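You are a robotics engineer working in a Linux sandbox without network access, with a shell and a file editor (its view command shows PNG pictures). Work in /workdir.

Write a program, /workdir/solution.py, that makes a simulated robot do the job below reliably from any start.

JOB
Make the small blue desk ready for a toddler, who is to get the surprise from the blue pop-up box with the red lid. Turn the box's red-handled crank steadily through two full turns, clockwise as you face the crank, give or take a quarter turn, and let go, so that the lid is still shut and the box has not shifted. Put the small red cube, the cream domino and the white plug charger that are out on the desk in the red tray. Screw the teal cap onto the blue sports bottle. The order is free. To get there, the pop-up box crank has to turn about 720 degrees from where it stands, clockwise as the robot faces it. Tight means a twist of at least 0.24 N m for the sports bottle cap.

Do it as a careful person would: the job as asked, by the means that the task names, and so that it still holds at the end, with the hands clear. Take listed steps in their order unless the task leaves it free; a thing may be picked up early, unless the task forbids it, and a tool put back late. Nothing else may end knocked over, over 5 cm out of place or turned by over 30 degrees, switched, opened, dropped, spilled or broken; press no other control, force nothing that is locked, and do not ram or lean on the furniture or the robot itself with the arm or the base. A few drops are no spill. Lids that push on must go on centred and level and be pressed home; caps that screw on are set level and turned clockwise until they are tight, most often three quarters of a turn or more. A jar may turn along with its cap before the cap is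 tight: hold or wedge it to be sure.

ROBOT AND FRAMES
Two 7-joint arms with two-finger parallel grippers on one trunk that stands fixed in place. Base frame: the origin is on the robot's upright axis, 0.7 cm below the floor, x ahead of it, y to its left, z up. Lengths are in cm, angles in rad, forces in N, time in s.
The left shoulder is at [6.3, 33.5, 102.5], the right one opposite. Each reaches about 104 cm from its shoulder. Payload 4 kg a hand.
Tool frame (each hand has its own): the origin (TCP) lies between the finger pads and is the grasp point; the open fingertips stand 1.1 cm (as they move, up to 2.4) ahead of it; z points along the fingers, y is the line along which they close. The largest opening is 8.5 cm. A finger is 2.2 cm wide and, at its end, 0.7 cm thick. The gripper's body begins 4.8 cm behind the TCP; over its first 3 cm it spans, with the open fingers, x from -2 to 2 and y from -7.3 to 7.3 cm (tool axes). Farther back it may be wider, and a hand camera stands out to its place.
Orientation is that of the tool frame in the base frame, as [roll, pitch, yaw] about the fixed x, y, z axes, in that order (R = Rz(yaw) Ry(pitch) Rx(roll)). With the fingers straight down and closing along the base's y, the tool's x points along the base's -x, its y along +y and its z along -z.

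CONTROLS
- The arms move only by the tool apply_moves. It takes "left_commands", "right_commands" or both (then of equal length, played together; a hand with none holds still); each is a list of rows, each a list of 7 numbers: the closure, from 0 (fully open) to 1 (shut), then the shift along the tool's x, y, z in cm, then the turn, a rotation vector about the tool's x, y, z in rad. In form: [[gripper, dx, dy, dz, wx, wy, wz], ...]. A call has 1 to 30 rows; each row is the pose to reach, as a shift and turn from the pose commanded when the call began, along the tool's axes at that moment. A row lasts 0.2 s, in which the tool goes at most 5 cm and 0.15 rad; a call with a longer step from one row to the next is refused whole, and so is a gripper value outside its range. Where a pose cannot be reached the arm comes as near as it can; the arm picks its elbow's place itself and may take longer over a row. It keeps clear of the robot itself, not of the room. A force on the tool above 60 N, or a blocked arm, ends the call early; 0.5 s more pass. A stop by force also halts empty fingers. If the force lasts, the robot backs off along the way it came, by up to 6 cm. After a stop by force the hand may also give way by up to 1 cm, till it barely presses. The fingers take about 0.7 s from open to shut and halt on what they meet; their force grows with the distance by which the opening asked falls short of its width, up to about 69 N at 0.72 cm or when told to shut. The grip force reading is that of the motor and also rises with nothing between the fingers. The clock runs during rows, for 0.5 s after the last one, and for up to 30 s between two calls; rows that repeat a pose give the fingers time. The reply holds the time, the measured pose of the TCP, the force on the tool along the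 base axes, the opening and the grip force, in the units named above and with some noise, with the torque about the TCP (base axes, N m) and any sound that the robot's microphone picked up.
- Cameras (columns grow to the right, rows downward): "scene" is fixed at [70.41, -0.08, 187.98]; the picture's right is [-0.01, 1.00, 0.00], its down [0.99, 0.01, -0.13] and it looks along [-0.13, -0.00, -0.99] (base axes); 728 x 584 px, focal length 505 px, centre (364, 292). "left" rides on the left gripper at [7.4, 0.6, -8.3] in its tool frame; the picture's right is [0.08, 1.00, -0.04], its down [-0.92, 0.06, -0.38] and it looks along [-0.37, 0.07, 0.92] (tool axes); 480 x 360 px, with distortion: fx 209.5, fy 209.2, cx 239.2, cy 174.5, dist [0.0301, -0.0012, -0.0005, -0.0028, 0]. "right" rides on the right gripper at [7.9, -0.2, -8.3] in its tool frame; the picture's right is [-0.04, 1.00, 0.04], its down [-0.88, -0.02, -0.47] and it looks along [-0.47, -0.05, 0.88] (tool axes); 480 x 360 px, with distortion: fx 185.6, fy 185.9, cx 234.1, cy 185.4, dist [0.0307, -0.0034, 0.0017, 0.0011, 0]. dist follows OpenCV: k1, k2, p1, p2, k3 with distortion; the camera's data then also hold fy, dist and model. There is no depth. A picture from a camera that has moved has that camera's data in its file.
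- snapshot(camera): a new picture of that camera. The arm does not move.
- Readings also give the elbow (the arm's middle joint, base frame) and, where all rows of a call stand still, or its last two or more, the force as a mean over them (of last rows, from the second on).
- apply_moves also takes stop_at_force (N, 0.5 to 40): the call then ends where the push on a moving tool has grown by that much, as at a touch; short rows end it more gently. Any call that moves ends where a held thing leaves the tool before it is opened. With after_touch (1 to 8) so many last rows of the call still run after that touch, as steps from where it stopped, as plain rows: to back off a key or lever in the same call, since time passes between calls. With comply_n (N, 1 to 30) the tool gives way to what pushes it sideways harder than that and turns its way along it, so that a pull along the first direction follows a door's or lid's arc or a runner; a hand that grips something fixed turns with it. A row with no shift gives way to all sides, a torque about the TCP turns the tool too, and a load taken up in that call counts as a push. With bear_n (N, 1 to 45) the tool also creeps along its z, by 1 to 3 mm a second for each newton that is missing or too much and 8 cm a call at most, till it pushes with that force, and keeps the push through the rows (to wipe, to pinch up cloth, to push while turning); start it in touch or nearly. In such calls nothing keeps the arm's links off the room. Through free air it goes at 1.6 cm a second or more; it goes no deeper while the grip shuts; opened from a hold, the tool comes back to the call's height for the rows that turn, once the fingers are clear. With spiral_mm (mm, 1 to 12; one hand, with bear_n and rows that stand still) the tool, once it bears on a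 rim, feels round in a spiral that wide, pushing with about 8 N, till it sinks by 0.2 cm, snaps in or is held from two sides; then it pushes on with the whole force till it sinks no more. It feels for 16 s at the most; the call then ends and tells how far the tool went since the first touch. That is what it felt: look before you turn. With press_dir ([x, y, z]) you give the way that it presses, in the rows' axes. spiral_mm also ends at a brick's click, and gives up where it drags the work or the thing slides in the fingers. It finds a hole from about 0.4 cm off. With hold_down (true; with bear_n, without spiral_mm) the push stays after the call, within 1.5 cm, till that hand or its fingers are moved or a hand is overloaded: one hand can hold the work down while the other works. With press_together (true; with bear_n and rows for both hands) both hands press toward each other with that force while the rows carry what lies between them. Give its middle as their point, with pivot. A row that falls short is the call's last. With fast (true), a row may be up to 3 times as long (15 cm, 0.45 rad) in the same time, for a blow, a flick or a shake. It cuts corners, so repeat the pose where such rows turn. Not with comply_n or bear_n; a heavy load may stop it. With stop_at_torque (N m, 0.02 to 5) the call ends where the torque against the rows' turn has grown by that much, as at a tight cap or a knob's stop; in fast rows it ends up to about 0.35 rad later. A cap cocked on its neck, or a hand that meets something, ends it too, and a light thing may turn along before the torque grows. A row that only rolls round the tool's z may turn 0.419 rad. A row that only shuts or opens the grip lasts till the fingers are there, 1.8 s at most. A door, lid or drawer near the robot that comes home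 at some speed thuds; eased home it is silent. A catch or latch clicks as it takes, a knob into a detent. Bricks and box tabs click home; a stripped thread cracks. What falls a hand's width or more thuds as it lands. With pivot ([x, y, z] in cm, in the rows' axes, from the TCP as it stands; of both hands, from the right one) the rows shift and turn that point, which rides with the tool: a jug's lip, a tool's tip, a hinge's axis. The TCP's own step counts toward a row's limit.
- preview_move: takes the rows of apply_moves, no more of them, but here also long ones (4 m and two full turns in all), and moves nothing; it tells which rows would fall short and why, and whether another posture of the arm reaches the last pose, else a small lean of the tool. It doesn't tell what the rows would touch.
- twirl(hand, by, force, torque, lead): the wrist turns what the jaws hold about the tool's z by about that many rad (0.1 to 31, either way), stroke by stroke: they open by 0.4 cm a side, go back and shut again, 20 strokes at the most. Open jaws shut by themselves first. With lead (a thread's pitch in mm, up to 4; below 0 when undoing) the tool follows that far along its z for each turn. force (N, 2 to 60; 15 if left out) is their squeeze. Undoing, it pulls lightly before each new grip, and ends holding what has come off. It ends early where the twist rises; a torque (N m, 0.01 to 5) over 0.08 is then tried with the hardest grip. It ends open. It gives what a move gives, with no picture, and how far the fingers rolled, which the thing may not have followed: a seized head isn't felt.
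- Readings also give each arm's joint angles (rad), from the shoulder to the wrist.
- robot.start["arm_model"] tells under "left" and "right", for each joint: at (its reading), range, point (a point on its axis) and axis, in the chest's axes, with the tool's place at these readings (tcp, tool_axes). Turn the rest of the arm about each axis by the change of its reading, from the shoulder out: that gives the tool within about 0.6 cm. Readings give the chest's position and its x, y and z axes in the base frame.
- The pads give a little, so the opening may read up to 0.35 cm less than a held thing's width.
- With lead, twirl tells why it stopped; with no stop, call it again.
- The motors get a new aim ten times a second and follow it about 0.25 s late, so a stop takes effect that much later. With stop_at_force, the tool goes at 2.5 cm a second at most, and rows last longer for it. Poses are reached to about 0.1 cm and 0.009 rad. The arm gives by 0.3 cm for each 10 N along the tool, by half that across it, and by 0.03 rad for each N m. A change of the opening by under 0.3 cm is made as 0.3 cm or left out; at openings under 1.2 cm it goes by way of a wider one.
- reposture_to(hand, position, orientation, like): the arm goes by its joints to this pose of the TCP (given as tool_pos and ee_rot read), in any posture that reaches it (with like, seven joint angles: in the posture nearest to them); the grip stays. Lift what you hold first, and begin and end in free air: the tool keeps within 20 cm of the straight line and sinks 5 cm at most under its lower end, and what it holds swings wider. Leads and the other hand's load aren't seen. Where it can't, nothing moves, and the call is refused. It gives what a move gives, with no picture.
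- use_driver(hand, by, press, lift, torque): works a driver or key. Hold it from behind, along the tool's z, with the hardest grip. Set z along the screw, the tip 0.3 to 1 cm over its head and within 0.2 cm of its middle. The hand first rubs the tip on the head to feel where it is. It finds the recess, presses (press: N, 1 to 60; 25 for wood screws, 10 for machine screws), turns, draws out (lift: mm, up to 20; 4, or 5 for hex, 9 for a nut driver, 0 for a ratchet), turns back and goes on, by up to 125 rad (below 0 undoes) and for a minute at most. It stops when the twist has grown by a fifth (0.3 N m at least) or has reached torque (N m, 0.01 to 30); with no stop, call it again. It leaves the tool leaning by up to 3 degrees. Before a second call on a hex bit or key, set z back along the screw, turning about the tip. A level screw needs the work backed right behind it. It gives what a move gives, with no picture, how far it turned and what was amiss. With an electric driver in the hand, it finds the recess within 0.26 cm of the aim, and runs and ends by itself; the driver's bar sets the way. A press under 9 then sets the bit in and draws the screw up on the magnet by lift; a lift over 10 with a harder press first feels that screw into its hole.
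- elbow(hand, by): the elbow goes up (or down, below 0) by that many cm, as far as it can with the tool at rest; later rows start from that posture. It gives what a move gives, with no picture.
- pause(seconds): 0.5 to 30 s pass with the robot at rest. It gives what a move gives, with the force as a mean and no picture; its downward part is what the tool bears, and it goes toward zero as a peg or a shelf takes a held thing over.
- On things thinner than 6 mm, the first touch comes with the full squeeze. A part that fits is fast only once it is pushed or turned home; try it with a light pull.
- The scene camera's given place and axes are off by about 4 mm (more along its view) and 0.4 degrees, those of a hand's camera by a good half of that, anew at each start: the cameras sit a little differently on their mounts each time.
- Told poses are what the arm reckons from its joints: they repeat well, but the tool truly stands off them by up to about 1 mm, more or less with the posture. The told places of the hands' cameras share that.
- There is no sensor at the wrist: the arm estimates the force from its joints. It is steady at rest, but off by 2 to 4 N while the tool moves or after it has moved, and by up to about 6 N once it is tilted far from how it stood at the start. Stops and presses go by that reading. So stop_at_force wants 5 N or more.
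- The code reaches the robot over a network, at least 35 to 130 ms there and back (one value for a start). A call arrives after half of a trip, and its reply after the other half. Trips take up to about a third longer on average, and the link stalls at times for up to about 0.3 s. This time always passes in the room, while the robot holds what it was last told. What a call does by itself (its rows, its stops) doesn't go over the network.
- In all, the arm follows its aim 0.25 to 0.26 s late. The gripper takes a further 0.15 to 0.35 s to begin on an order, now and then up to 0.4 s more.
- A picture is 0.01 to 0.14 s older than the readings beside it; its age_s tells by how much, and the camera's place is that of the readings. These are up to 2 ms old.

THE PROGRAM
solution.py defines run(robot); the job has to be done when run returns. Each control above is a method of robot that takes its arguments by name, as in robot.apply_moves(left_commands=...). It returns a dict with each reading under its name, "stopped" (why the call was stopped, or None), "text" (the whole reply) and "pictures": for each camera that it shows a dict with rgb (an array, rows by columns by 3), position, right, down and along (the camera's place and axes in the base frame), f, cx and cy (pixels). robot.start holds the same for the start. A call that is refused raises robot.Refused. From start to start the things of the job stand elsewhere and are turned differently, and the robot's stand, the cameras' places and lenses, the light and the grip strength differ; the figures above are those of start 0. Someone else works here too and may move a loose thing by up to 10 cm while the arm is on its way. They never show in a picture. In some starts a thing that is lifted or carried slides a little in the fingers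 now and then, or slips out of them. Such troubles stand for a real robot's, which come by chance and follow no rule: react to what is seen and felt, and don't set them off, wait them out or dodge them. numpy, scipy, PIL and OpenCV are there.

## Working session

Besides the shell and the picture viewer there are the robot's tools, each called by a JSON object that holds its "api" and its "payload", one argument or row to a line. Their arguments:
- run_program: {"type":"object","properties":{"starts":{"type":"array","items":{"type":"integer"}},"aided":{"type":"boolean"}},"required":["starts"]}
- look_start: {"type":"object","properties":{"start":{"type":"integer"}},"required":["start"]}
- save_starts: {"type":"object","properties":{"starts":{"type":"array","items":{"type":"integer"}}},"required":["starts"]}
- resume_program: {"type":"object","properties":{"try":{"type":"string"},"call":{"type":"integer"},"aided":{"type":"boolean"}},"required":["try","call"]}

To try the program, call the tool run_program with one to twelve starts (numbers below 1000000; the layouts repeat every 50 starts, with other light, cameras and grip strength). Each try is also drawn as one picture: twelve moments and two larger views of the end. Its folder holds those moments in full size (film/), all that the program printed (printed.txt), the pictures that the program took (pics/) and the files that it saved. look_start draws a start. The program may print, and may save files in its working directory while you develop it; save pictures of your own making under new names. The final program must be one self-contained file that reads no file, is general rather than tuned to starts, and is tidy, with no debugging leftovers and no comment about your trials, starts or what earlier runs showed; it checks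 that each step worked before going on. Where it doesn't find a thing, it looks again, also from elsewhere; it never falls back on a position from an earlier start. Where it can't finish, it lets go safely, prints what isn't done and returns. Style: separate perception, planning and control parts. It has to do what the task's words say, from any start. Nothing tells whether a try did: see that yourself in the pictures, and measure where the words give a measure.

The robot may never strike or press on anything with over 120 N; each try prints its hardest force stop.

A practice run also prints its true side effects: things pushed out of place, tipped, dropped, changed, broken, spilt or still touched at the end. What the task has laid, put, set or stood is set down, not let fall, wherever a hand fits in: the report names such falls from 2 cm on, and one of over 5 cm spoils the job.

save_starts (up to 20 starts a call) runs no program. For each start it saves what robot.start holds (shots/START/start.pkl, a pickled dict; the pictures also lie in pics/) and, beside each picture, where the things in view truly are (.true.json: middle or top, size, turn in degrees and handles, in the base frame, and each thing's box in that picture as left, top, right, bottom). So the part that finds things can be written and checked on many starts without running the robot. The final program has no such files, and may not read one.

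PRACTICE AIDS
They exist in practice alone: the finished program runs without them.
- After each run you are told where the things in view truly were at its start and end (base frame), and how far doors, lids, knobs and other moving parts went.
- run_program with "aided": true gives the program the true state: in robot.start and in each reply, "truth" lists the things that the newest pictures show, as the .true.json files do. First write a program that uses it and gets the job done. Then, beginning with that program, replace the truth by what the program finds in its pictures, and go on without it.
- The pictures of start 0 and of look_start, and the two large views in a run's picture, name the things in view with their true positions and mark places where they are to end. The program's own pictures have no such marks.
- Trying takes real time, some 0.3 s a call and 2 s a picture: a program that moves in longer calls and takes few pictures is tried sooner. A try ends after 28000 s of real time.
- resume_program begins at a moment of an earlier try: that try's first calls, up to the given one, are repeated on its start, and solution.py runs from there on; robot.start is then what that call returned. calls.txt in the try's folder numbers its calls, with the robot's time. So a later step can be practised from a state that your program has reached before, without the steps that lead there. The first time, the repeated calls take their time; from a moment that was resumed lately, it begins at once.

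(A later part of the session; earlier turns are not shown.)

```bash
cd /workdir && sed -n 1,400p src/c_planning.py
```

```text
# =============================================================================
# Planning: reach, clearance, grasps and paths
# =============================================================================

SIDES = {"left": 1.0, "right": -1.0}
UPPER_ARM, FOREARM, HAND_LENGTH = 42.1, 31.4, 31.0
NEAREST_WRIST, FARTHEST_WRIST = 26.5, 72.0
FULL_OPENING = 8.5
FINGER_HALF_WIDTH, FINGER_THICKNESS = 1.1, 0.75
LOOK_DISTANCE = 8.0
THIN = 1.5
SIDE_GRIP_TILT = 80 * DEG
FIRST_TURN = 35 * DEG


def other_side(side):
    return "left" if side == "right" else "right"


def shoulder(side):
    return np.array([6.3, 33.5 * SIDES[side], 102.5])


def outward(side, point):
    return bearing(point - shoulder(side))


def wrist_of(pose):
    return pose.p - HAND_LENGTH * pose.axes[:, 2]


def tip_lead(opening):
    """How far the fingertips stand ahead of the TCP; they close along an arc."""
    return np.sqrt(5.715 ** 2 - (opening / 2 - 0.5) ** 2) * 0.93 - 2.9


def lowest_tip(pose, opening):
    """The height of the lowest corner of the fingertips."""
    return pose.p[2] + pose.axes[2, 2] * tip_lead(opening) - FINGER_HALF_WIDTH * abs(pose.axes[2, 0])


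@lru_cache(maxsize=None)
def _hand_balls(opening):
    tip, half = tip_lead(opening), opening / 2
    balls = []
    for side in (-1, 1):
        for back in np.linspace(0.3, 3.6, 6):
            r = 0.33 + 0.08 * back
            balls += [(x * (1.15 - r), side * (half + r), tip - back, r) for x in (-1, 0, 1)]
        links = [((half + 2.2, tip - 5.6), (5.6 + 0.1 * opening, tip - 10.6), 0.95),
                 ((half + 0.8, tip - 4.5), (1.3, -7.7), 0.8)]
        for start, end, r in links:
            balls += [(x * (2 - r), side * y, z, r)
                      for y, z in np.linspace(start, end, 5) for x in (-1, 1)]
        balls += [(7.7, side * 0.9, -9.6, 1.9)]
        balls += [(5.4, side * 2.2, z, 2.6) for z in (-13.5, -16.5)]
    balls += [(0, y, -6.8, 2.0) for y in (-1.8, 0, 1.8)]
    balls += [(0, 0, z, 4.0) for z in (-11, -13.5)]
    balls += [(x, y, -8.7, 1.2) for x, y in product((-3.4, 0, 3.4), repeat=2) if x or y]
    balls += [(x, y, z, 1.9) for x, y, z in product((-2.9, 2.9), (-2.9, 2.9), (-11, -14))]
    balls += [(0, 0, z, 4.9) for z in np.linspace(-17, -HAND_LENGTH, 5)]
    balls = np.array(balls)
    return Balls(balls[:, :3], balls[:, 3])


def hand_balls(opening):
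    """Fingers, gripper, camera and wrist in tool axes."""
    return _hand_balls(round(float(min(opening, FULL_OPENING)), 1))


def loaded_hand(opening, pose, solid):
    """The hand together with a solid that it has gripped at pose."""
    skin = pose.to_tool(solid.skin())
    return hand_balls(opening).joined(Balls(skin, np.zeros(len(skin))))


def elbow_up(side, wrist):
    """Azimuth, shoulder pitch and elbow bend that put the wrist there."""
    reach = wrist - shoulder(side)
    span = np.clip(np.linalg.norm(reach), UPPER_ARM - FOREARM + 1, UPPER_ARM + FOREARM - 0.01)
    lift = np.arccos((UPPER_ARM ** 2 + span ** 2 - FOREARM ** 2) / (2 * UPPER_ARM * span))
    bend = np.arccos((span ** 2 - UPPER_ARM ** 2 - FOREARM ** 2) / (2 * UPPER_ARM * FOREARM))
    return bearing(reach), np.arctan2(np.hypot(*reach[:2]), reach[2]) - lift, bend


def posture(side, pose):
    """Joint angles for a pose, with the elbow up and the wrist least twisted."""
    azimuth, pitch, bend = elbow_up(side, wrist_of(pose))
    forearm = yaw_matrix(azimuth) @ turn_about((0, 1, 0), pitch + bend)
    m = forearm.T @ pose.axes @ yaw_matrix(np.pi)
    roll, spin = np.arctan2(m[1, 2], m[0, 2]), np.arctan2(m[2, 1], -m[2, 0])
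    flex = np.arccos(np.clip(m[2, 2], -1, 1))
    if abs(roll) + abs(spin) > np.pi:
        roll, flex, spin = wrap(roll + np.pi), -flex, wrap(spin + np.pi)
    sign = SIDES[side]
    return np.array([-sign * azimuth, pitch, 0.0, bend, sign * roll, flex, sign * spin])


def strain(side, pose):
    """How awkward a pose is for an arm: about 0 if easy, infinite if out of reach."""
    wrist = wrist_of(pose)
    span = np.linalg.norm(wrist - shoulder(side))
    trunk = min(apart(wrist, shoulder(each)) for each in SIDES)
    if not NEAREST_WRIST <= span <= FARTHEST_WRIST or (trunk < 16 and wrist[2] < 120):
        return np.inf
    roll, flex, spin = np.abs(posture(side, pose)[4:])
    if flex > 1.95 or spin > 2.7:
        return np.inf
    return (max(0, span - 67) / 4 + max(0, 33 - span) / 5 + max(0, 24 - trunk) / 8
            + 3 * max(0, flex - 1.6) + max(0, spin - 1.6) + 0.1 * (roll + spin))


def elbow_of(side, pose):
    azimuth, pitch, _ = elbow_up(side, wrist_of(pose))
    return shoulder(side) + UPPER_ARM * (heading(azimuth) * np.sin(pitch) + UP * np.cos(pitch))


def arm_balls(side, poses, hand):
    """Hand and forearm at these poses, in the base frame."""
    centres = []
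    for pose in poses:
        centres += [pose.to_base(hand.centres), np.linspace(wrist_of(pose), elbow_of(side, pose), 7)]
    return Balls(np.vstack(centres), np.tile(np.r_[hand.radii, [5.5] * 7], len(poses)))


def clearances(side, poses, hand, obstacles):
    """The gap between the arm and the nearest obstacle at each pose."""
    arm = arm_balls(side, poses, hand)
    gaps = np.min([each.distance(arm.centres) for each in obstacles], axis=0) - arm.radii
    return gaps.reshape(len(poses), -1).min(axis=1)


def clearance(side, poses, hand, obstacles):
    return float(clearances(side, poses, hand, obstacles).min())


def by_cost(options):
    """Pairs of (cost, plan) in order, leaving out impossible ones."""
    return sorted((each for each in options if np.isfinite(each[0])), key=lambda each: each[0])


def cheapest_first(options):
    return [plan for _, plan in by_cost(options)]


def rest_pose(side, target):
    """A pose in front of the desk from which the hand's camera looks at target."""
    place = np.array([38.0, 30.0 * SIDES[side] + 0.5 * target[1], 117.0])
    return Pose(place, hand_axes(0.7 * bearing(target - place), 52 * DEG))


def ready_pose(side, pose, desk, obstacles):
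    """A pose of the same attitude in free air on the arm's own side, where it can change its posture."""
    options = []
    for x, y, z in product((35, 45, 55, 62), (15, 25, 35, 45), (42, 50)):
        ready = Pose(np.array([x, y * SIDES[side] + 0.3 * desk.foot[1], desk.top[2] + z]), pose.axes)
        change = np.abs(posture(side, ready) - posture(side, pose)).max()
        gap = clearance(side, [ready], hand_balls(FULL_OPENING), obstacles)
        options.append((strain(side, ready) + change + 0.2 * max(0, 15 - gap), ready))
    return min(options, key=lambda each: each[0])[1]


def lookout_poses(world):
    """Poses over the desk from which to see behind the tall things."""
    depth, width, height = world.desk.size
    for along, across in product((-0.25, 0.05), (-0.3, 0.0, 0.3)):
        place = world.desk.to_base((along * depth, across * width, height + 37))
        options = []
        for side, tilt in product(SIDES, (25 * DEG, 40 * DEG, 55 * DEG)):
            pose = Pose(place, hand_axes(outward(side, place), tilt))
            if clearance(side, [pose], hand_balls(FULL_OPENING), world.obstacles()) > 2:
                options.append((strain(side, pose) + tilt + apart(place, shoulder(side)) / 50, (side, pose)))
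        yield from cheapest_first(options)[:1]


def halfway_round(side, start, goal):
    """A pose between two others whose wrist keeps well away from the shoulder."""
    axes = start.axes @ Rotation.from_rotvec(start.turn_to(goal) / 2).as_matrix()
    wrist = (wrist_of(start) + wrist_of(goal)) / 2
    wrist = wrist + heading(outward(side, wrist)) * max(0, 32 - apart(wrist, shoulder(side)))
    pose = Pose(wrist + HAND_LENGTH * axes[:, 2], axes)
    is_backward = abs(wrap(pose.azimuth - outward(side, pose.p))) > 2.2
    return pose.swung(pose.p, np.pi) if is_backward else pose


def candidate_ways(side, start, goal, desk, lift_cost):
    """Ways from start to goal, straight, by a detour or at a greater height; short and low ones first."""
    depth, width, height = desk.size
    halfway = halfway_round(side, start, goal)
    vias = [None, halfway.p, (start.p + goal.p) / 2]
    vias += [desk.to_base((u * depth, v * width, 0))
             for u, v in product((-0.5, -0.3, -0.1, 0.1, 0.25), np.linspace(-0.45, 0.45, 7))]
    low, high = sorted((start.p[2], goal.p[2]))
    levels = [None] + [z for z in high + np.array([0, 2, 4, 7, 12, 18, 26, 34]) if z < height + 56]
    options = []
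    for via, level in product(vias, levels):
        way = [start, goal]
        if level is not None:
            way[1:1] = [Pose(at_height(pose.p, level), pose.axes) for pose in (start, goal)]
        if via is not None:
            way.insert(len(way) // 2, Pose(at_height(via, level or (low + high) / 2), halfway.axes))
        length = sum(np.linalg.norm(b.p - a.p) for a, b in zip(way, way[1:]))
        lift = (level or high) - high
        over_edge = 0 if via is None else max(0, desk.flat_distance(via) + 4)
        options.append((length + lift_cost * (lift + over_edge) + 2 * (via is not None), way))
    return cheapest_first(options)


def routes(side, start, goal, hand, obstacles, desk, margin, lift_cost):
    """Clear ways from start to goal as lists of poses; those that keep the margin come first."""
    at_ends = clearances(side, [start, goal], hand, obstacles)
    narrow = []
    for way in candidate_ways(side, start, goal, desk, lift_cost):
        poses = interpolate(way, 2.0, 0.12)
        spans = np.linalg.norm([wrist_of(pose) - shoulder(side) for pose in poses], axis=1)
        if spans.min() < NEAREST_WRIST - 1 or spans.max() > FARTHEST_WRIST + 0.7:
            continue
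        from_ends = cdist([pose.p[:2] for pose in poses], [start.p[:2], goal.p[:2]])
        wanted = (at_ends - 0.3 + 0.15 * from_ends).min(axis=1)
        gaps = clearances(side, poses, hand, obstacles)
        if (gaps > np.minimum(wanted, margin)).all():
            yield way[1:]
        elif (gaps > np.minimum(wanted, 0.5)).all():
            narrow.append(way[1:])
    yield from narrow


def escape(side, pose, hand, obstacles):
    """The end of the freest short way out of a tight place; None if the hand is free already."""
    if clearance(side, [pose], hand, obstacles) > 1.2:
        return None
    ends = [pose.shifted(-6 * pose.axes[:, 2]), pose.raised(6), backed_off(pose, 6)]
    return max(ends, key=lambda end: clearances(side, interpolate([pose, end], 1.0, 1.0), hand, obstacles).sum()
               - min(strain(side, end), 20))


# --- Small things into the tray ----------------------------------------------

class Grasp(NamedTuple):
    side: str
    pose: Pose
    above: Pose
    opening: float
    width: float
    skew: float = 0.0


def pinch_pose(body, azimuth, tilt, lean, width, opening):
    """The pose at which the pads close on the middle of a small block."""
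    height = body.size[2]
    gap = 0.12 if height < THIN else 0.3 * height
    tip_height = (gap * np.cos(tilt) ** 2 + FINGER_HALF_WIDTH * abs(np.sin(tilt))
                  + opening / 2 * abs(np.sin(lean)))
    rise = height / 2 - tip_height
    ahead = np.tan(tilt) * rise if rise >= 0 or tilt == 0 else np.clip(-rise / np.tan(tilt), -0.8, 0.8)
    axes = hand_axes(azimuth, tilt, lean)
    tip = body.foot + UP * tip_height + heading(azimuth) * ahead
    return Pose(tip - axes[:, 2] * tip_lead(width), axes)


def item_grasps(world, item):
    """Clear grasps of a small thing with their costs.

    Where room is short the fingers may come askew; the thing then turns as they close.
    """
    obstacles = world.obstacles(item.name)
    tall = [each for each in obstacles if each.size[2] > 5]
    tilts = np.array([0, 15, -15, 30, -30, 42, 54]) * DEG
    leans = np.array([0] if item.body.size[2] < THIN else [0, 14, -14]) * DEG
    skews = np.array([0, 16, -16, 30, -30]) * DEG
    options = []
    for skew, side, quarter, tilt, lean, spare in product(skews, SIDES, range(4), tilts, leans, (2.0, 1.1)):
        length, width = np.roll(item.body.size[:2], quarter)
        opening = width * np.cos(skew) + min(length, 3.5) * abs(np.sin(skew)) + spare
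        if (item.pins and quarter % 2) or opening > FULL_OPENING or abs(np.tan(skew)) > 0.6 * length / width - 0.02:
            continue
        body = item.turned(skew).body
        pose = pinch_pose(body, body.yaw + quarter * np.pi / 2, tilt, lean, width, opening)
        above = pose.shifted(-LOOK_DISTANCE * pose.axes[:, 2])
        effort = strain(side, pose)
        if np.isfinite(effort):
            effort = max(effort, strain(side, above), strain(side, pose.raised(4)))
        if not np.isfinite(effort):
            continue
        way = interpolate([above, pose, pose.raised(4)], 2.0, 1.0)
        gap = clearance(side, [above] + way, hand_balls(opening), obstacles)
        if gap < 0.15:
            continue
        sight = np.linspace(above.to_base(np.array([7.7, 0, -8.3])), body.top, 15)
        hidden = min(each.distance(sight).min() for each in tall) < 1.5
        cost = (effort + 1.2 * abs(tilt) + 0.5 * (tilt < 0) + 10 * abs(lean) + 7 * abs(skew) + 2 * hidden
                + 2.5 * max(0, 1.3 - gap) + (2 - spare) + 0.3 * max(0, width - length))
        options.append((cost, Grasp(side, pose, above, opening, width, skew)))
    return by_cost(options)


def freeing_shifts(world, item):
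    """Clear straight ways on which a thing slides away from the tall things, each with the room at its end."""
    obstacles, whole = world.obstacles(item.name), item.whole
    tall = [each for each in obstacles if each.size[2] > 5]
    for angle, far in product(np.arange(0, 360, 22.5) * DEG, (5.0, 10.0)):
        shift = far * heading(world.box.yaw + angle)
        track = np.vstack([whole.skin() + shift * share for share in np.linspace(0.1, 1, 10)])
        room, later = (min(each.distance(whole.middle + by) for each in tall) for by in (0, shift))
        if (later > room + 1 and world.desk.flat_distance(track).max() < -2
                and min(each.distance(track).min() for each in obstacles) > 0.3):
            yield shift, later


def plan_pushes(world, item):
    """A hand and the poses at both ends of a push with shut fingers that frees a hemmed-in thing, best first."""
    obstacles, whole, shut = world.obstacles(item.name), item.whole, hand_balls(0)
    attitudes = [hand_axes(world.box.yaw + swing * DEG, tilt * DEG) @ yaw_matrix(spin * DEG)
                 for swing, tilt, spin in product(range(-100, 101, 20), (10, 30, 45, 56), (0, -90, 90))]
    options = []
    for (shift, room), side, axes in product(freeing_shifts(world, item), SIDES, attitudes):
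        along = shift / np.linalg.norm(shift)
        behind = np.abs(whole.to_own(whole.foot + along)) @ whole.size / 2 + 1.8
        tip = whole.foot - along * behind + UP * (0.25 + np.abs(axes[2, :2]) @ (FINGER_HALF_WIDTH, FINGER_THICKNESS))
        start = Pose(tip - axes[:, 2] * tip_lead(0), axes)
        if np.isfinite(strain(side, start)) and clearance(side, [start], shut, obstacles + [world.desk]) > 0.15:
            end = start.shifted(shift + 0.9 * along)
            way = [start.raised(5), start, end, end.raised(5)]
            gap = clearance(side, way[:1] + interpolate(way, 2.5, 1.0), shut, obstacles)
            if gap > 0.15:
                effort = max(strain(side, pose) for pose in way)
                options.append((effort + 2 * axes[2, 2] + 2 * max(0, 1.3 - gap) - 0.6 * min(room, 9), (side, start, end)))
    return cheapest_first(options)


def moved_with(pose, solid, target):
    """Where the hand is once the solid that it took at pose stands as target."""
    return pose.swung(solid.foot, target.yaw - solid.yaw).shifted(target.foot - solid.foot)


def tray_spots(world, item, is_last):
    """Free places on the tray's floor with their costs; the middle is kept for the last thing."""
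    inner, whole = world.tray.inner, item.whole
    others = [each.whole for each in world.items.values() if each.name != item.name]
    options = []
    for along, across, turn in product(np.linspace(-0.36, 0.36, 17), (0, -0.15, 0.15), range(24)):
        foot = inner.to_base((along * inner.size[0], across * inner.size[1], 0))
        spot = Solid(foot, whole.size, inner.yaw + turn * 15 * DEG)
        skin = spot.skin()
        gap = min([-inner.flat_distance(skin).max() - 0.25]
                  + [each.flat_distance(skin).min() for each in others])
        if gap < 0.25:
            continue
        free_middle = (np.sign(along) * inner.to_own(skin)[:, 0]).min() if along else -whole.size[0] / 2
        overhang = max(0, world.desk.flat_distance(foot) + 2)
        cost = 2 * max(0, 1.0 - gap) + abs(across) + overhang
        options.append((cost - (0.2 * gap if is_last else 0.5 * free_middle), spot))
    return by_cost(options)


def desk_spots(world, item):
    """Free places on the desk, nearer to the tray, where a thing can be gripped anew."""
    depth, width, height = world.desk.size
    obstacles = world.obstacles(item.name)
    options = []
    for u, v in product(np.linspace(-0.35, 0.2, 6), np.linspace(-0.4, 0.4, 13)):
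        foot = world.desk.to_base((u * depth, v * width, height))
        gap = min(each.distance(foot + UP) for each in obstacles)
        if gap > 6 and apart(foot, item.body.foot) > 6:
            cost = max(apart(foot, shoulder(side)) for side in SIDES) / 5 - min(gap, 10) / 2
            options += [(cost, Solid(foot, item.whole.size, turn * np.pi / 4)) for turn in range(8)]
    return by_cost(options)


def release_opening(width):
    return width + 0.8


def set_down_poses(world, item, grasp, spots, count):
    """Up to count clear poses that set the gripped item on one of the spots, with their costs."""
    obstacles = world.obstacles(item.name)
    hand = hand_balls(release_opening(grasp.width))
    options = []
    for cost, spot in spots:
        if len(options) >= count and cost > options[count - 1][0]:
            break
        pose = moved_with(grasp.pose, item.whole, spot)
        effort = max(strain(grasp.side, pose), strain(grasp.side, pose.raised(5)))
        if np.isfinite(effort):
            gap = clearance(grasp.side, [pose.raised(z) for z in (0, 2.5, 5)], hand, obstacles)
            if gap > 0.15:
                options.append((cost + effort + 2.5 * max(0, 0.9 - gap), (pose, spot)))
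                options.sort(key=lambda each: each[0])
    return options[:count]


def useful_grasps(world, item, grasps, spots):
    """Those grasps of the item after which it can be set on one of the spots, best first."""
    options = []
    for cost, grasp in grasps[:60]:
        if len(options) >= 8:
            break
        options += [(cost + more, grasp) for more, _ in set_down_poses(world, item.turned(grasp.skew), grasp, spots, 1)]
    return cheapest_first(options)
```

```bash
cd /workdir && sed -n 400,670p src/c_planning.py; cat src/d_control.py
```

```text
# --- The cap and the bottle --------------------------------------------------

def side_grip(centre, azimuth, tilt=SIDE_GRIP_TILT):
    return Pose(centre, hand_axes(azimuth, tilt))


def backed_off(pose, by):
    """The pose drawn back on the level, against the way that the fingers point."""
    return pose.shifted(-by * heading(pose.azimuth))


def cap_grasps(world, side):
    """Grasps of the cap's wall that keep the fingers off its spout, with their costs."""
    cap, hand = world.cap, hand_balls(FULL_OPENING)
    obstacles = world.obstacles("cap", "bottle")
    options = []
    for swing, tilt in product(np.arange(-100, 101, 10) * DEG, np.array([25, 35, 45, 52, 60]) * DEG):
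        azimuth = outward(side, cap.foot) + swing
        height = 0.35 + tip_lead(cap.width) * np.cos(tilt) + FINGER_HALF_WIDTH * np.sin(tilt)
        pose = backed_off(side_grip(cap.foot + UP * height, azimuth, tilt), 0.3)
        above = backed_off(pose, 3.5).raised(6.5)
        effort = max(strain(side, pose), strain(side, above))
        if not np.isfinite(effort):
            continue
        way = [above] + interpolate([above, pose], 1.5, 1.0)
        gap = clearance(side, way, hand, obstacles)
        spout_gap = min(clearance(side, way, hand, [cap.spout]),
                        clearance(side, [pose], hand_balls(cap.width), [cap.spout]))
        if gap > 0.5 and spout_gap > 0:
            cost = effort + max(0, 2 - gap) + 3 * max(0, 0.9 - spout_gap) + 2 * abs(tilt - 52 * DEG)
            options.append((cost, Grasp(side, pose, above, FULL_OPENING, cap.width)))
    return by_cost(options)


def neck_views(over):
    """Two poses from which the hand sees the neck past the cap that it holds over it."""
    across, back = 4 * over.axes[:, 1], 6 + 9 * np.arccos(-over.axes[2, 2])
    return [backed_off(over, back).shifted(side * across).raised(0.5) for side in (-1, 1)]


def capping_poses(side, grip, cap, bottle, obstacles):
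    """Poses, with their costs, that hold the cap as gripped 1 cm over the mouth with room for a first turn."""
    options = []
    for swing in np.arange(-30, 71, 10) * DEG:
        turn = outward(side, bottle.mouth) + swing - grip.azimuth
        over = grip.swung(cap.foot, turn).shifted(bottle.mouth + UP - cap.foot)
        way = neck_views(over) + [over, over.raised(-3), over.raised(-3).swung(bottle.mouth, -FIRST_TURN)]
        effort = max(strain(side, pose) for pose in way)
        if np.isfinite(effort):
            gap = clearance(side, way, hand_balls(FULL_OPENING), obstacles)
            if gap > 0.8:
                options.append((effort + max(0, 2.5 - gap) + 0.2 * abs(swing - FIRST_TURN), over))
    return by_cost(options)


def helix(pose, radius, depth):
    """Poses that circle about pose while they sink by depth, a fifth of a cm a lap."""
    return [pose.shifted(radius * heading(2 * np.pi * sunk / 0.2) - UP * sunk)
            for sunk in np.arange(0, depth, 0.2 / 8)] + [pose.raised(-depth)]


def stroke_azimuths(side, centre, obstacles):
    """The longest clockwise run of azimuths at which a side grip of centre is possible."""
    best, run = [], []
    for swing in np.arange(70, -51, -10) * DEG:
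        azimuth = outward(side, centre) + swing
        pose = side_grip(centre, azimuth)
        if strain(side, pose) < 1.5 and clearance(side, [pose], hand_balls(FULL_OPENING), obstacles) > 1.2:
            run = run + [azimuth]
            best = max(best, run, key=len)
        else:
            run = []
    return best


def bottle_holds(world, side, bottle):
    """Poses at which side holds the bottle, each with the other hand's strokes and a cost."""
    obstacles = world.obstacles("cap", "bottle")
    hand, seated = hand_balls(FULL_OPENING), world.cap.seated_on(bottle)
    loose_cap = [] if world.is_capped else world.cap.solids()
    options = []
    for swing, tilt, share in product(np.array([0, -12, 12, -24]) * DEG,
                                      (76 * DEG, 86 * DEG), (0.5, 0.6, 0.72)):
        centre = bottle.foot + UP * share * bottle.height
        pose = side_grip(centre, outward(side, centre) + swing * SIDES[side], tilt)
        way = [backed_off(pose, by) for by in (0, 3, 6, 9)]
        effort = max(strain(side, way[0]), strain(side, way[-1]))
        if effort > 1.3:
            continue
        gap = clearance(side, way, hand, obstacles + loose_cap + [world.desk])
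        if gap < 1.5:
            continue
        strokes = stroke_azimuths(other_side(side), seated.wall.middle,
                                  obstacles + [arm_balls(side, [pose], hand)])
        if len(strokes) >= 3:
            cost = effort + 0.5 * max(0, 3 - gap) + 0.4 * max(0, 5 - len(strokes))
            spare = max(0, len(strokes) - 5) // 2
            options.append((cost, (pose, strokes[spare:spare + 5])))
    return by_cost(options)


def bottle_carries(world, place):
    """A hand and the side grips at both ends that take the bottle by its top straight to place."""
    obstacles = world.obstacles("bottle", "cap")
    top = world.cap.wall.middle if world.is_capped else world.bottle.mouth - UP
    options = []
    for side, swing in product(SIDES, np.arange(-30, 31, 10) * DEG):
        start = side_grip(top, outward(side, top) + swing)
        end = Pose(at_height(place, top[2]), start.axes)
        way = [backed_off(start, 9), start, end, backed_off(end, 9)]
        effort = max(strain(side, pose) for pose in way)
        if np.isfinite(effort) and clearance(side, interpolate(way, 3.0, 1.0), hand_balls(FULL_OPENING), obstacles) > 1.5:
            options.append((effort + 0.3 * abs(swing), (side, start, end)))
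    return cheapest_first(options)


def bottle_places(world):
    """The bottle's place and free places to which it can be carried, nearest first, with their costs."""
    bottle = world.bottle
    radius = bottle.BOOT_WIDTH * bottle.height / 2
    obstacles = world.obstacles("bottle", "cap") if world.is_capped else world.obstacles("bottle")
    yield 0.0, bottle.foot
    for far, angle in product(np.arange(4, 37, 4), np.arange(45, 316, 22.5) * DEG):
        place = bottle.foot + far * heading(angle)
        track = np.linspace(bottle.foot, place, 12) + UP * 0.5
        gaps = np.min([each.distance(track) for each in obstacles], axis=0) - radius
        if (gaps.min() > min(1.5, gaps[0] - 0.1) and gaps[-1] > 2
                and world.desk.flat_distance(place) < -radius - 2):
            yield 2.0 + far / 12, place


class CappingPlan(NamedTuple):
    """Side takes the cap with grasp, brings it over the mouth and turns it; the other hand holds the bottle."""
    side: str
    place: np.ndarray
    hold: Pose
    strokes: list
    grasp: Grasp = None
    over: Pose = None


def capping_plans(world, side, place, grasps):
    """Ways, with their costs, in which side caps the bottle while it stands at place."""
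    world = replace(world)
    world.stand_bottle(world.bottle.standing_at(place))
    holds = bottle_holds(world, other_side(side), world.bottle)[:3]
    if grasps[0][1] is None:
        return [(cost, CappingPlan(side, place, *hold)) for cost, hold in holds]
    hand, options = hand_balls(FULL_OPENING), []
    for cost, (hold, strokes) in holds:
        holder = arm_balls(other_side(side), [hold], hand)
        near = [holder] if world.is_capped else world.bottle.solids() + [holder]
        clear = (each for each in grasps if clearance(side, [each[1].pose, each[1].above], hand, near) > 1.5)
        for more, grasp in islice(clear, 3):
            poses = capping_poses(side, grasp.pose, world.cap, world.bottle,
                                  world.obstacles("cap", "bottle") + [holder])
            options += [(cost + more + last, CappingPlan(side, place, hold, strokes, grasp, over))
                        for last, over in poses[:1]]
    return options


def plan_capping(world, is_engaged):
    """Plans for capping the bottle, best first; a bottle on which the cap lies loose stays where it is."""
    grasps = {side: [(0.0, None)] if is_engaged else cap_grasps(world, side) for side in SIDES}
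    places = islice(bottle_places(world), 1 if world.is_capped and not is_engaged else None)
    options, best = [], np.inf
    for (cost, place), side in product(places, filter(grasps.get, SIDES)):
        if cost + grasps[side][0][0] + 1.2 < best:
            plans = [(cost + more, plan) for more, plan in capping_plans(world, side, place, grasps[side])]
            if plans and (not cost or bottle_carries(world, place)):
                options += plans
                best = min(total for total, _ in options)
    return cheapest_first(options)


# --- The crank ---------------------------------------------------------------

class Cranking(NamedTuple):
    """Shut fingertips that push the handle round from behind.

    The handle doesn't spin on its arm, so a grip on it would drag the box along.
    The fingers keep their attitude: slant is their angle to the shaft, and roll
    turns the plane of that slant about the shaft, away from upright.
    """
    side: str
    slant: float
    roll: float

    def pose(self, box, angle):
        """Where the hand is when its fingertips have pushed the crank to angle."""
        shaft = heading(box.yaw)
        rolled = turn_about(shaft, self.roll)
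        up = rolled @ UP
        right = np.cross(shaft, up)
        sin, cos = np.sin(self.slant), np.cos(self.slant)
        length = box.HANDLE_LENGTH * box.edge
        overlap = 0.75 * length
        # Seen along the shaft, the part of the fingers beside the handle is a rectangle.
        low = -tip_lead(0) * sin - FINGER_HALF_WIDTH * cos
        high = -tip_lead(0) * sin + FINGER_HALF_WIDTH * cos + overlap * sin / cos
        half = FINGER_THICKNESS
        corners = np.array([(half, low), (-half, low), (-half, high), (half, high), (half, low)])
        # In each quarter turn the handle rolls round one corner and slides along the next side.
        own = (angle - self.roll) % (2 * np.pi)
        quarter = min(int(own / (np.pi / 2)), 3)
        share = own / (np.pi / 2) - quarter
        normal = (quarter + min(1, 2 * share)) * np.pi / 2
        touch = corners[quarter] + max(0, 2 * share - 1) * (corners[quarter + 1] - corners[quarter])
        across = (box.THROW * box.edge * np.array([np.sin(own), np.cos(own)]) - touch
                  - box.HANDLE_RADIUS * box.edge * np.array([np.cos(normal), -np.sin(normal)]))
        depth = overlap - length / 2 - tip_lead(0) * cos - FINGER_HALF_WIDTH * sin
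        return Pose(box.hub + shaft * depth + right * across[0] + up * across[1],
                    rolled @ hand_axes(box.yaw, np.pi / 2 - self.slant))

    def lap(self, box):
        return [self.pose(box, box.crank + angle) for angle in np.arange(-30, 331, 45) * DEG]

    def entry(self, box):
        """The pose in front of the crank from which the fingers go in behind the handle."""
        return self.lap(box)[0].shifted(-4.5 * heading(box.yaw))

    def lookout(self, box):
        """The pose in front of the crank from which the hand sees the handle wherever it stands."""
        return self.entry(replace(box, crank=self.roll + 110 * DEG)).shifted(-3.5 * heading(box.yaw))


def lid_press(box, azimuth, tilt, back):
    """The pose at which shut fingertips just touch the lid."""
    axes = hand_axes(azimuth, tilt)
    tip = box.lid_top + heading(box.yaw) * back + UP * FINGER_HALF_WIDTH * np.sin(tilt)
    return Pose(tip - axes[:, 2] * tip_lead(0), axes)


def plan_cranking(world):
    """Ways to crank with one hand, each with the other's (azimuth, tilt, back) on the lid."""
    box, shut = world.box, hand_balls(0)
    obstacles = world.obstacles("box")
    options = []
    for side, slant, roll in product(SIDES, (30 * DEG, 38 * DEG), np.arange(-50, 51, 25) * DEG):
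        cranking = Cranking(side, slant, roll)
        way = [cranking.lookout(box), cranking.entry(box)] + cranking.lap(box)
        effort = max(strain(side, pose) for pose in way)
        if not np.isfinite(effort):
            continue
        gap = clearance(side, way, shut, obstacles + [box.body, box.latch])
        if gap < 0.8 or clearance(side, way, shut, [world.desk]) < 0.4:
            continue
        swept, holder, presses = arm_balls(side, way, shut), other_side(side), []
        for swing, tilt, back in product(np.arange(-60, 61, 30) * DEG, np.arange(0, 46, 15) * DEG, (0, 2.5)):
            press = (outward(holder, box.lid_top) + swing, tilt, back)
            poses = [lid_press(box, *press).raised(z) for z in (0, 5)]
            more = max(strain(holder, pose) for pose in poses)
            if np.isfinite(more):
                room = clearance(holder, poses, shut, obstacles + [swept])
                if room > 1.5:
                    presses.append((more + tilt + 0.1 * back + 0.4 * max(0, 6 - room), press))
        for more, press in sorted(presses)[:2]:
            cost = effort + more + 2 * slant + 0.5 * abs(roll) + max(0, 1.5 - gap)
            options.append((cost, (cranking, press)))
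    return cheapest_first(options)


# =============================================================================
# Control: moving an arm and feeling what happens
# =============================================================================

class Setback(Exception):
    """A step didn't work out; the job looks again and decides what to do."""


class OutOfReach(Setback):
    """The arm couldn't follow its rows."""


class Link:
    """The robot together with its latest readings."""

    def __init__(self, robot):
        self.robot = robot
        self.readings = robot.start

    def act(self, control, **arguments):
        """Run a control that gives readings; return why it stopped early, if it did."""
        try:
            self.readings = getattr(self.robot, control)(**arguments)
        except self.robot.Refused as refusal:
            raise Setback(f"the robot refused {control}: {refusal}") from None
        return self.readings["stopped"]

    def picture(self, camera):
        return self.robot.snapshot(camera=camera)["pictures"][camera]


class Arm:
    """One arm. Its aim is the pose last commanded, which differs from its pose while it presses."""
    MAX_ROWS = 30

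    def __init__(self, link, side):
        self.link, self.side = link, side
        self.closure = 0.0
        self.load = None
        self.aim = self.pose

    def reading(self, name):
        return np.array(self.link.readings[f"{self.side}_{name}"], float)

    @property
    def pose(self):
        return Pose(self.reading("tool_pos"), Rotation.from_euler("xyz", self.reading("ee_rot")).as_matrix())

    @property
    def opening(self):
        return float(self.reading("gripper_width"))

    @property
    def hand(self):
        """The hand's shape in tool axes, with what it holds."""
        return hand_balls(self.opening) if self.load is None else self.load

    def balls(self):
        """Hand and forearm as they stand."""
        forearm = Balls(np.linspace(wrist_of(self.pose), self.reading("elbow"), 7), np.full(7, 5.5))
        return Balls(self.pose.to_base(self.hand.centres), self.hand.radii).joined(forearm)

    def _rows(self, poses):
        start, rows, before = self.aim, [], np.zeros(3)
        for pose in poses:
            turn = start.turn_to(pose)
            if np.linalg.norm(turn - before) > np.pi:
                turn *= 1 - 2 * np.pi / np.linalg.norm(turn)
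            before = turn
            rows.append([self.closure, *start.to_tool(pose.p).tolist(), *turn.tolist()])
        return {f"{self.side}_commands": rows}

    def can_follow(self, poses):
        """Whether the arm reaches all these poses in turn, from its present posture."""
        way = interpolate([self.aim, *poses], 100.0, 0.8)[:self.MAX_ROWS]
        try:
            return "fall short" not in self.link.robot.preview_move(**self._rows(way))["text"]
        except self.link.robot.Refused:
            return False

    def play(self, poses, **options):
        """One call with a row for each pose; returns why it stopped early, if it did."""
        stopped = self.link.act("apply_moves", **self._rows(poses), **options)
        self.aim = self.pose if stopped else poses[-1]
        if self.load is not None and (self.opening < 0.3 or "left the tool" in (stopped or "")):
            self.load = None
            raise Setback(f"the {self.side} hand lost what it held")
        return stopped

    def move(self, *poses, step=3.5, turn=0.12):
        """Go through poses in free air."""
        way = interpolate([self.aim, *poses], step, turn)
        for first in range(0, len(way), self.MAX_ROWS):
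            stopped = self.play(way[first:first + self.MAX_ROWS])
            if stopped or np.linalg.norm(self.pose.p - self.aim.p) > 2.0:
                self.aim = self.pose
                if stopped:
                    raise Setback(f"the {self.side} hand was {stopped}")
                raise OutOfReach(f"the {self.side} hand fell short of its aim")
        self.aim = self.pose

    def settle(self, pose, step=2.0):
        """Go to pose and take out what is left of the error."""
        for _ in range(3):
            self.move(pose, step=step)
            if np.linalg.norm(self.pose.p - pose.p) < 0.1 and np.linalg.norm(self.pose.turn_to(pose)) < 0.012:
                break

    def feel(self, *poses, force=8.0, step=0.5):
        """Go slowly through poses; True if something stopped the hand on the way."""
        way = interpolate([self.aim, *poses], step, 0.05)
        return any(self.play(way[first:first + self.MAX_ROWS], stop_at_force=force)
                   for first in range(0, len(way), self.MAX_ROWS))

    def press_down(self, force):
        """Push down on what the hand touches and keep pushing."""
        down = (self.aim.axes.T @ -UP).tolist()
        self.play([self.aim] * 8, bear_n=force, press_dir=down, hold_down=True)

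    def open_to(self, opening):
        self.load = None
        self.closure = float(np.clip(1 - opening / FULL_OPENING, 0, 1))
        for _ in range(2):
            if abs(self.opening - opening) > 0.2:
                self.play([self.aim])

    def grip(self, width, tolerance):
        """Shut the fingers; True if they halt at about that width."""
        self.closure = 1.0
        for _ in range(2):
            self.play([self.aim])
            if self.reading("grasp_force") > 20:
                break
        return abs(self.opening - width) < tolerance

    def carry(self, solid):
        """From now on the gripped solid counts as part of the hand."""
        self.load = loaded_hand(self.opening, self.pose, solid)

    def is_twisted(self):
        """Whether the arm has wound itself away from its plain posture."""
        joints, plain = self.reading("joint angles"), posture(self.side, self.pose)
        return np.abs(joints - plain).max() > 0.6

    def raise_elbow(self):
        """Bring a sunken elbow back up, where the plans expect it."""
        if np.linalg.norm(self.reading("elbow") - elbow_of(self.side, self.pose)) > 9:
            with suppress(Setback):
                self.link.act("elbow", hand=self.side, by=30)
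            self.aim = self.pose

    def reposture(self, pose):
        """Go to a pose in free air by the joints, ending in the plain posture, if there is a way."""
        with suppress(Setback):
            self.link.act("reposture_to", hand=self.side, position=pose.p.tolist(),
                          orientation=Rotation.from_matrix(pose.axes).as_euler("xyz").tolist(),
                          like=posture(self.side, pose).tolist())
        self.aim = self.pose


def twist_between(arm, holder):
    """The torque with which one hand turns clockwise, seen from above, against the other."""
    return float(arm.reading("ft_torque")[2] - holder.reading("ft_torque")[2]) / 2
```

```bash
cd /workdir && sed -n 1,330p src/e_job.py
```

```text
# =============================================================================
# The job
# =============================================================================

class Station:
    """The robot at the desk: what it knows, how it looks about and how its hands get around."""

    def __init__(self, robot):
        self.link = Link(robot)
        self.arms = {side: Arm(self.link, side) for side in SIDES}
        pictures = robot.start["pictures"]
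        self.camera_offsets = {side: camera_offset(View(pictures[side]), arm.pose)
                               for side, arm in self.arms.items()}
        middle = rough_desk_middle(View(pictures["scene"]))
        self.rest_poses = {side: rest_pose(side, middle) for side in SIDES}
        self.world = None
        self.is_level_felt = False

    def view(self, camera):
        left, right = (arm.balls() for arm in self.arms.values())
        view = View(self.link.picture(camera), left.joined(right))
        if camera in self.arms:
            view.eye = view.eye + self.arms[camera].pose.axes @ self.camera_offsets[camera]
        if self.world is not None:
            view.desk_outline = self.world.outline()
        return view

    def look_round(self, more_views=()):
        """Survey the desk with both hands at rest."""
        views = [self.view(camera) for camera in ("scene", *SIDES)]
        world = survey(views + list(more_views), self.world)
        if world is None:
            raise Setback("the pop-up box isn't to be seen")
        self.world = world

    def look_from_elsewhere(self):
        """Survey the desk with further views from other places."""
        views = []
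        if self.world is None:
            for side, arm in self.arms.items():
                arm.move(self.rest_poses[side].shifted((0, -14 * SIDES[side], 0)))
                views.append(self.view(side))
                arm.move(self.rest_poses[side])
        else:
            for side, pose in lookout_poses(self.world):
                self.rest(self.arms[other_side(side)])
                self.travel(self.arms[side], pose)
                views.append(self.view(side))
            self.rest(*self.arms.values())
        self.look_round(views)

    def obstacles(self, arm, *but):
        return self.world.obstacles(*but) + [self.world.desk, self.arms[other_side(arm.side)].balls()]

    def _try_travel(self, arm, goal, but=(), low=False, then=()):
        margin, lift_cost, step = (1.2, 4.0, 2.5) if low else (2.5, 0.0, 3.5)
        ways = routes(arm.side, arm.pose, goal, arm.hand, self.obstacles(arm, *but),
                      self.world.desk, margin, lift_cost)
        way = next((way for way in islice(ways, 8) if arm.can_follow([*way, *then])), None)
        if way is None:
            return False
        with suppress(OutOfReach):
            arm.move(*way, step=step)
        arm.raise_elbow()
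        return np.linalg.norm(arm.pose.p - goal.p) < 2

    def _ready_pose(self, arm, pose):
        return ready_pose(arm.side, pose, self.world.desk, self.obstacles(arm))

    def is_resting(self, arm):
        return np.linalg.norm(arm.pose.p - self.rest_poses[arm.side].p) < 2

    def travel(self, arm, goal, *but, low=False, then=()):
        """Take a hand to goal, clear of everything but the things named, so that it can go on through then.

        With low, a load is kept near the desk. An empty hand takes a fitting posture high over
        the desk's front when it leaves its rest, and again if it can't get there otherwise.
        """
        ready = self._ready_pose(arm, goal)
        if self.is_resting(arm):
            arm.reposture(ready)
        if self._try_travel(arm, goal, but, low, then):
            return
        if arm.load is None and self._try_travel(arm, self._ready_pose(arm, arm.pose), but):
            arm.reposture(ready)
        if not self._try_travel(arm, goal, but, low, then):
            raise Setback(f"there is no clear way for the {arm.side} hand")

    def rest(self, *arms):
        """Take empty hands out of the way."""
        for arm in arms:
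            pose = self.rest_poses[arm.side]
            if self.world is not None and not self.is_resting(arm):
                way_out = escape(arm.side, arm.pose, arm.hand, self.obstacles(arm))
                if way_out is not None:
                    arm.move(way_out, step=1.5)
                if not self._try_travel(arm, self._ready_pose(arm, arm.pose)):
                    self.travel(arm, pose)
            if not self.is_resting(arm) or arm.is_twisted():
                arm.reposture(pose)
            if not self.is_resting(arm):
                arm.move(pose)
            arm.open_to(FULL_OPENING)

    @contextmanager
    def carrying(self, arm, solid, *names):
        """The gripped thing is part of the hand for now; after a setback it is put back."""
        taken_at = arm.pose
        arm.carry(solid)
        try:
            yield
        except Setback:
            if arm.load is not None:
                self.put_back(arm, taken_at, names)
            raise

    def put_back(self, arm, pose, names):
        if apart(arm.pose.p, pose.p) > 1:
            arm.move(arm.pose.raised(2), step=1.0)
            self.travel(arm, pose.raised(2), *names, low=True)
        arm.feel(pose)
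        arm.open_to(min(arm.opening + 1.5, FULL_OPENING))


class Stowing:
    """Put one small thing in the tray."""

    def __init__(self, station, name):
        self.station, self.name = station, name
        self.attempts = 0

    def __str__(self):
        return f"putting the {self.name} in the tray"

    def is_done(self):
        world = self.station.world
        return self.is_in_sight() and world.tray.holds(world.items[self.name])

    def is_in_sight(self):
        world = self.station.world
        return self.name in world.items and world.tray is not None

    def attempt(self):
        """Plan, and plan anew if a close look shows that the item has moved."""
        for _ in range(3):
            grasp, find_spots = self._plan()
            if self._push_free() if grasp is None else self._transfer(grasp, find_spots):
                return
        raise Setback(f"the {self.name} doesn't stay in its place")

    def _plan(self):
        """A grasp and where it takes the item: to the tray or, failing that, to a handier place."""
        world = self.station.world
        item = world.items[self.name]
        grasps = item_grasps(world, item)
        for find_spots in (self._tray_spots, desk_spots):
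            useful = useful_grasps(world, item, grasps, find_spots(world, item))
            if useful:
                return useful[(self.attempts // 2) % len(useful)], find_spots
        return None, None

    def _approach(self, arm, opening, above, pose):
        """Bring a hand over the item; returns the pose corrected by a close look, or None if it has moved."""
        station, world = self.station, self.station.world
        item = world.items[self.name]
        station.rest(station.arms[other_side(arm.side)])
        arm.open_to(opening)
        station.travel(arm, above, then=[pose])
        area = Solid(item.body.foot, (10, 10, 0))
        seen = find_items([station.view(arm.side)], world, area, ITEM_NAMES).get(self.name)
        if seen is None:
            raise Setback(f"the {self.name} isn't where it was")
        world.items[self.name] = seen = seen.aligned_with(item)
        has_moved = np.linalg.norm(seen.whole.corners() - item.whole.corners(), axis=1).max() > 0.8
        return None if has_moved else moved_with(pose, item.body, seen.body)

    def _transfer(self, grasp, find_spots):
        station, arm = self.station, self.station.arms[grasp.side]
        pose = self._approach(arm, grasp.opening, grasp.above, grasp.pose)
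        if pose is None:
            return False
        grasp = self._pick(arm, grasp._replace(pose=pose))
        with station.carrying(arm, station.world.items[self.name].whole, self.name):
            arm.move(arm.pose.raised(3), step=1.0)
            self._set_down(arm, grasp, find_spots)
        arm.move(arm.pose.raised(5), step=1.5)
        return True

    def _push_free(self):
        """Slide an item that no hand can grip to where there is more room."""
        world = self.station.world
        pushes = plan_pushes(world, world.items[self.name])
        if not pushes:
            raise Setback(f"no hand reaches the {self.name}")
        side, start, end = pushes[self.attempts % len(pushes)]
        arm = self.station.arms[side]
        if self._approach(arm, 0.0, start.raised(5), start) is None:
            return False
        arm.feel(start.raised(-0.8), step=0.4)
        lift = arm.pose.p[2] + 0.25 - start.p[2]
        if lift > 1.0:
            raise Setback(f"the fingers met something beside the {self.name}")
        arm.settle(start.raised(lift))
        arm.feel(end.raised(lift))
        arm.move(arm.pose.shifted(0.1 * (start.p - end.p)), arm.pose.raised(5), step=1.0)
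        return True

    def _tray_spots(self, world, item):
        waiting = [each for each in world.items.values() if not world.tray.holds(each)]
        return tray_spots(world, item, is_last=len(waiting) < 2)

    def _follow(self, arm, pose):
        """Look at the item from close by and return the grasp pose for where it now lies."""
        world = self.station.world
        item = world.items[self.name]
        seen = follow_item([self.station.view(arm.side)], world, item)
        if seen is None:
            raise Setback(f"the {self.name} isn't where it was")
        world.items[self.name] = seen
        return moved_with(pose, item.body, seen.body)

    def _pick(self, arm, grasp):
        station, pose = self.station, grasp.pose
        near = station.world.items[self.name].body.size[2] + 1.5
        arm.move(pose.shifted(-near * pose.axes[:, 2]), step=2.0)
        pose = self._follow(arm, pose)
        arm.settle(pose.shifted(-near * pose.axes[:, 2]))
        if station.world.items[self.name].body.size[2] < THIN:
            pose = self._touch_desk(arm, pose)
        elif arm.feel(pose) and np.linalg.norm(arm.pose.p - pose.p) > 0.5:
            raise Setback(f"the fingers met something beside the {self.name}")
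        if not arm.grip(grasp.width, 0.7):
            arm.open_to(grasp.opening)
            raise Setback(f"the fingers didn't close on the {self.name}")
        station.world.items[self.name] = station.world.items[self.name].turned(grasp.skew)
        return grasp._replace(pose=arm.pose, width=arm.opening)

    def _touch_desk(self, arm, pose):
        """Feel for the desk beside a flat item, and hold the fingertips just over it."""
        world = self.station.world
        arm.settle(pose.raised(1.3))
        if not arm.feel(pose.raised(-2.0), step=0.3):
            raise Setback("the fingers didn't find the desk")
        error = lowest_tip(arm.pose, arm.opening) - world.level
        if abs(error) > (0.4 if self.station.is_level_felt else 1.3):
            self.station.is_level_felt = False
            raise Setback(f"the fingers met something beside the {self.name}")
        world.raise_level(error)
        self.station.is_level_felt = True
        arm.settle(pose.raised(error))
        return pose.raised(error)

    def _set_down(self, arm, grasp, find_spots):
        station, world = self.station, self.station.world
        item = world.items[self.name]
        for _ in range(4):
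            options = set_down_poses(world, item, grasp, find_spots(world, item), 1)
            if not options:
                raise Setback(f"there is no place for the {self.name}")
            pose, spot = options[0][1]
            station.travel(arm, pose.raised(3.2), self.name, low=True)
            before = world.tray.outer
            world.tray = self._find_tray(arm)
            if apart(before.foot, world.tray.outer.foot) < 1.5:
                break
        else:
            raise Setback("the tray doesn't stay in its place")
        if find_spots is not desk_spots:
            pose = moved_with(pose, before, world.tray.outer)
            spot = Solid(world.tray.outer.to_base(before.to_own(spot.foot)), spot.size, spot.yaw)
        arm.settle(pose.raised(2.6))
        if arm.feel(pose.raised(-0.15), step=0.4) and arm.pose.p[2] > pose.p[2] + 1.0:
            raise Setback(f"the {self.name} met something on its way down")
        arm.open_to(release_opening(grasp.width))
        world.items[self.name] = item.lying_as(spot)

    def _find_tray(self, arm):
        """The tray as the hand sees it; the other cameras help if it isn't where it was."""
        station, world = self.station, self.station.world
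        views = [station.view(arm.side)]
        tray = fit_tray(views, world, world.tray.outer, 1.0, 0.1)
        if tray is None:
            tray = find_tray(views + [station.view("scene"), station.view(other_side(arm.side))], world)
        if tray is None:
            raise Setback("the tray isn't to be seen")
        return tray


class Capping:
    """Screw the cap onto the bottle: one hand holds the bottle and the other turns the cap.

    A bottle that only one hand reaches is brought nearer and put back afterwards.
    """
    TIGHT_TWIST = 1.0
    HOLDING_FORCE = 12.0
    MOST_TURN = 720 * DEG

    def __init__(self, station):
        self.station = station
        self.attempts = 0
        self.turned = 0.0
        self.is_engaged = self.is_tight = False
        self.bottle_home = None

    def __str__(self):
        return "putting the bottle back" if self.is_tight else "screwing the cap onto the bottle"

    def is_done(self):
        return self.is_tight and self.station.world.is_capped and self.bottle_home is None

    def is_in_sight(self):
        return self.station.world.bottle is not None and self.station.world.cap is not None

    def attempt(self):
        station, world = self.station, self.station.world
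        if not world.is_capped:
            self.is_engaged = self.is_tight = False
        if not self.is_tight:
            plan = self._plan()
            if apart(plan.place, world.bottle.foot) > 1:
                self._carry_bottle(plan.place)
            arm, holder = station.arms[plan.side], station.arms[other_side(plan.side)]
            with self._holding_bottle(holder, plan):
                if not self.is_engaged:
                    self._set_cap(arm, plan)
                self._screw(arm, holder, plan.strokes)
            station.rest(holder, arm)
        if self.bottle_home is not None:
            self._carry_bottle(self.bottle_home)
            self.bottle_home = None
```

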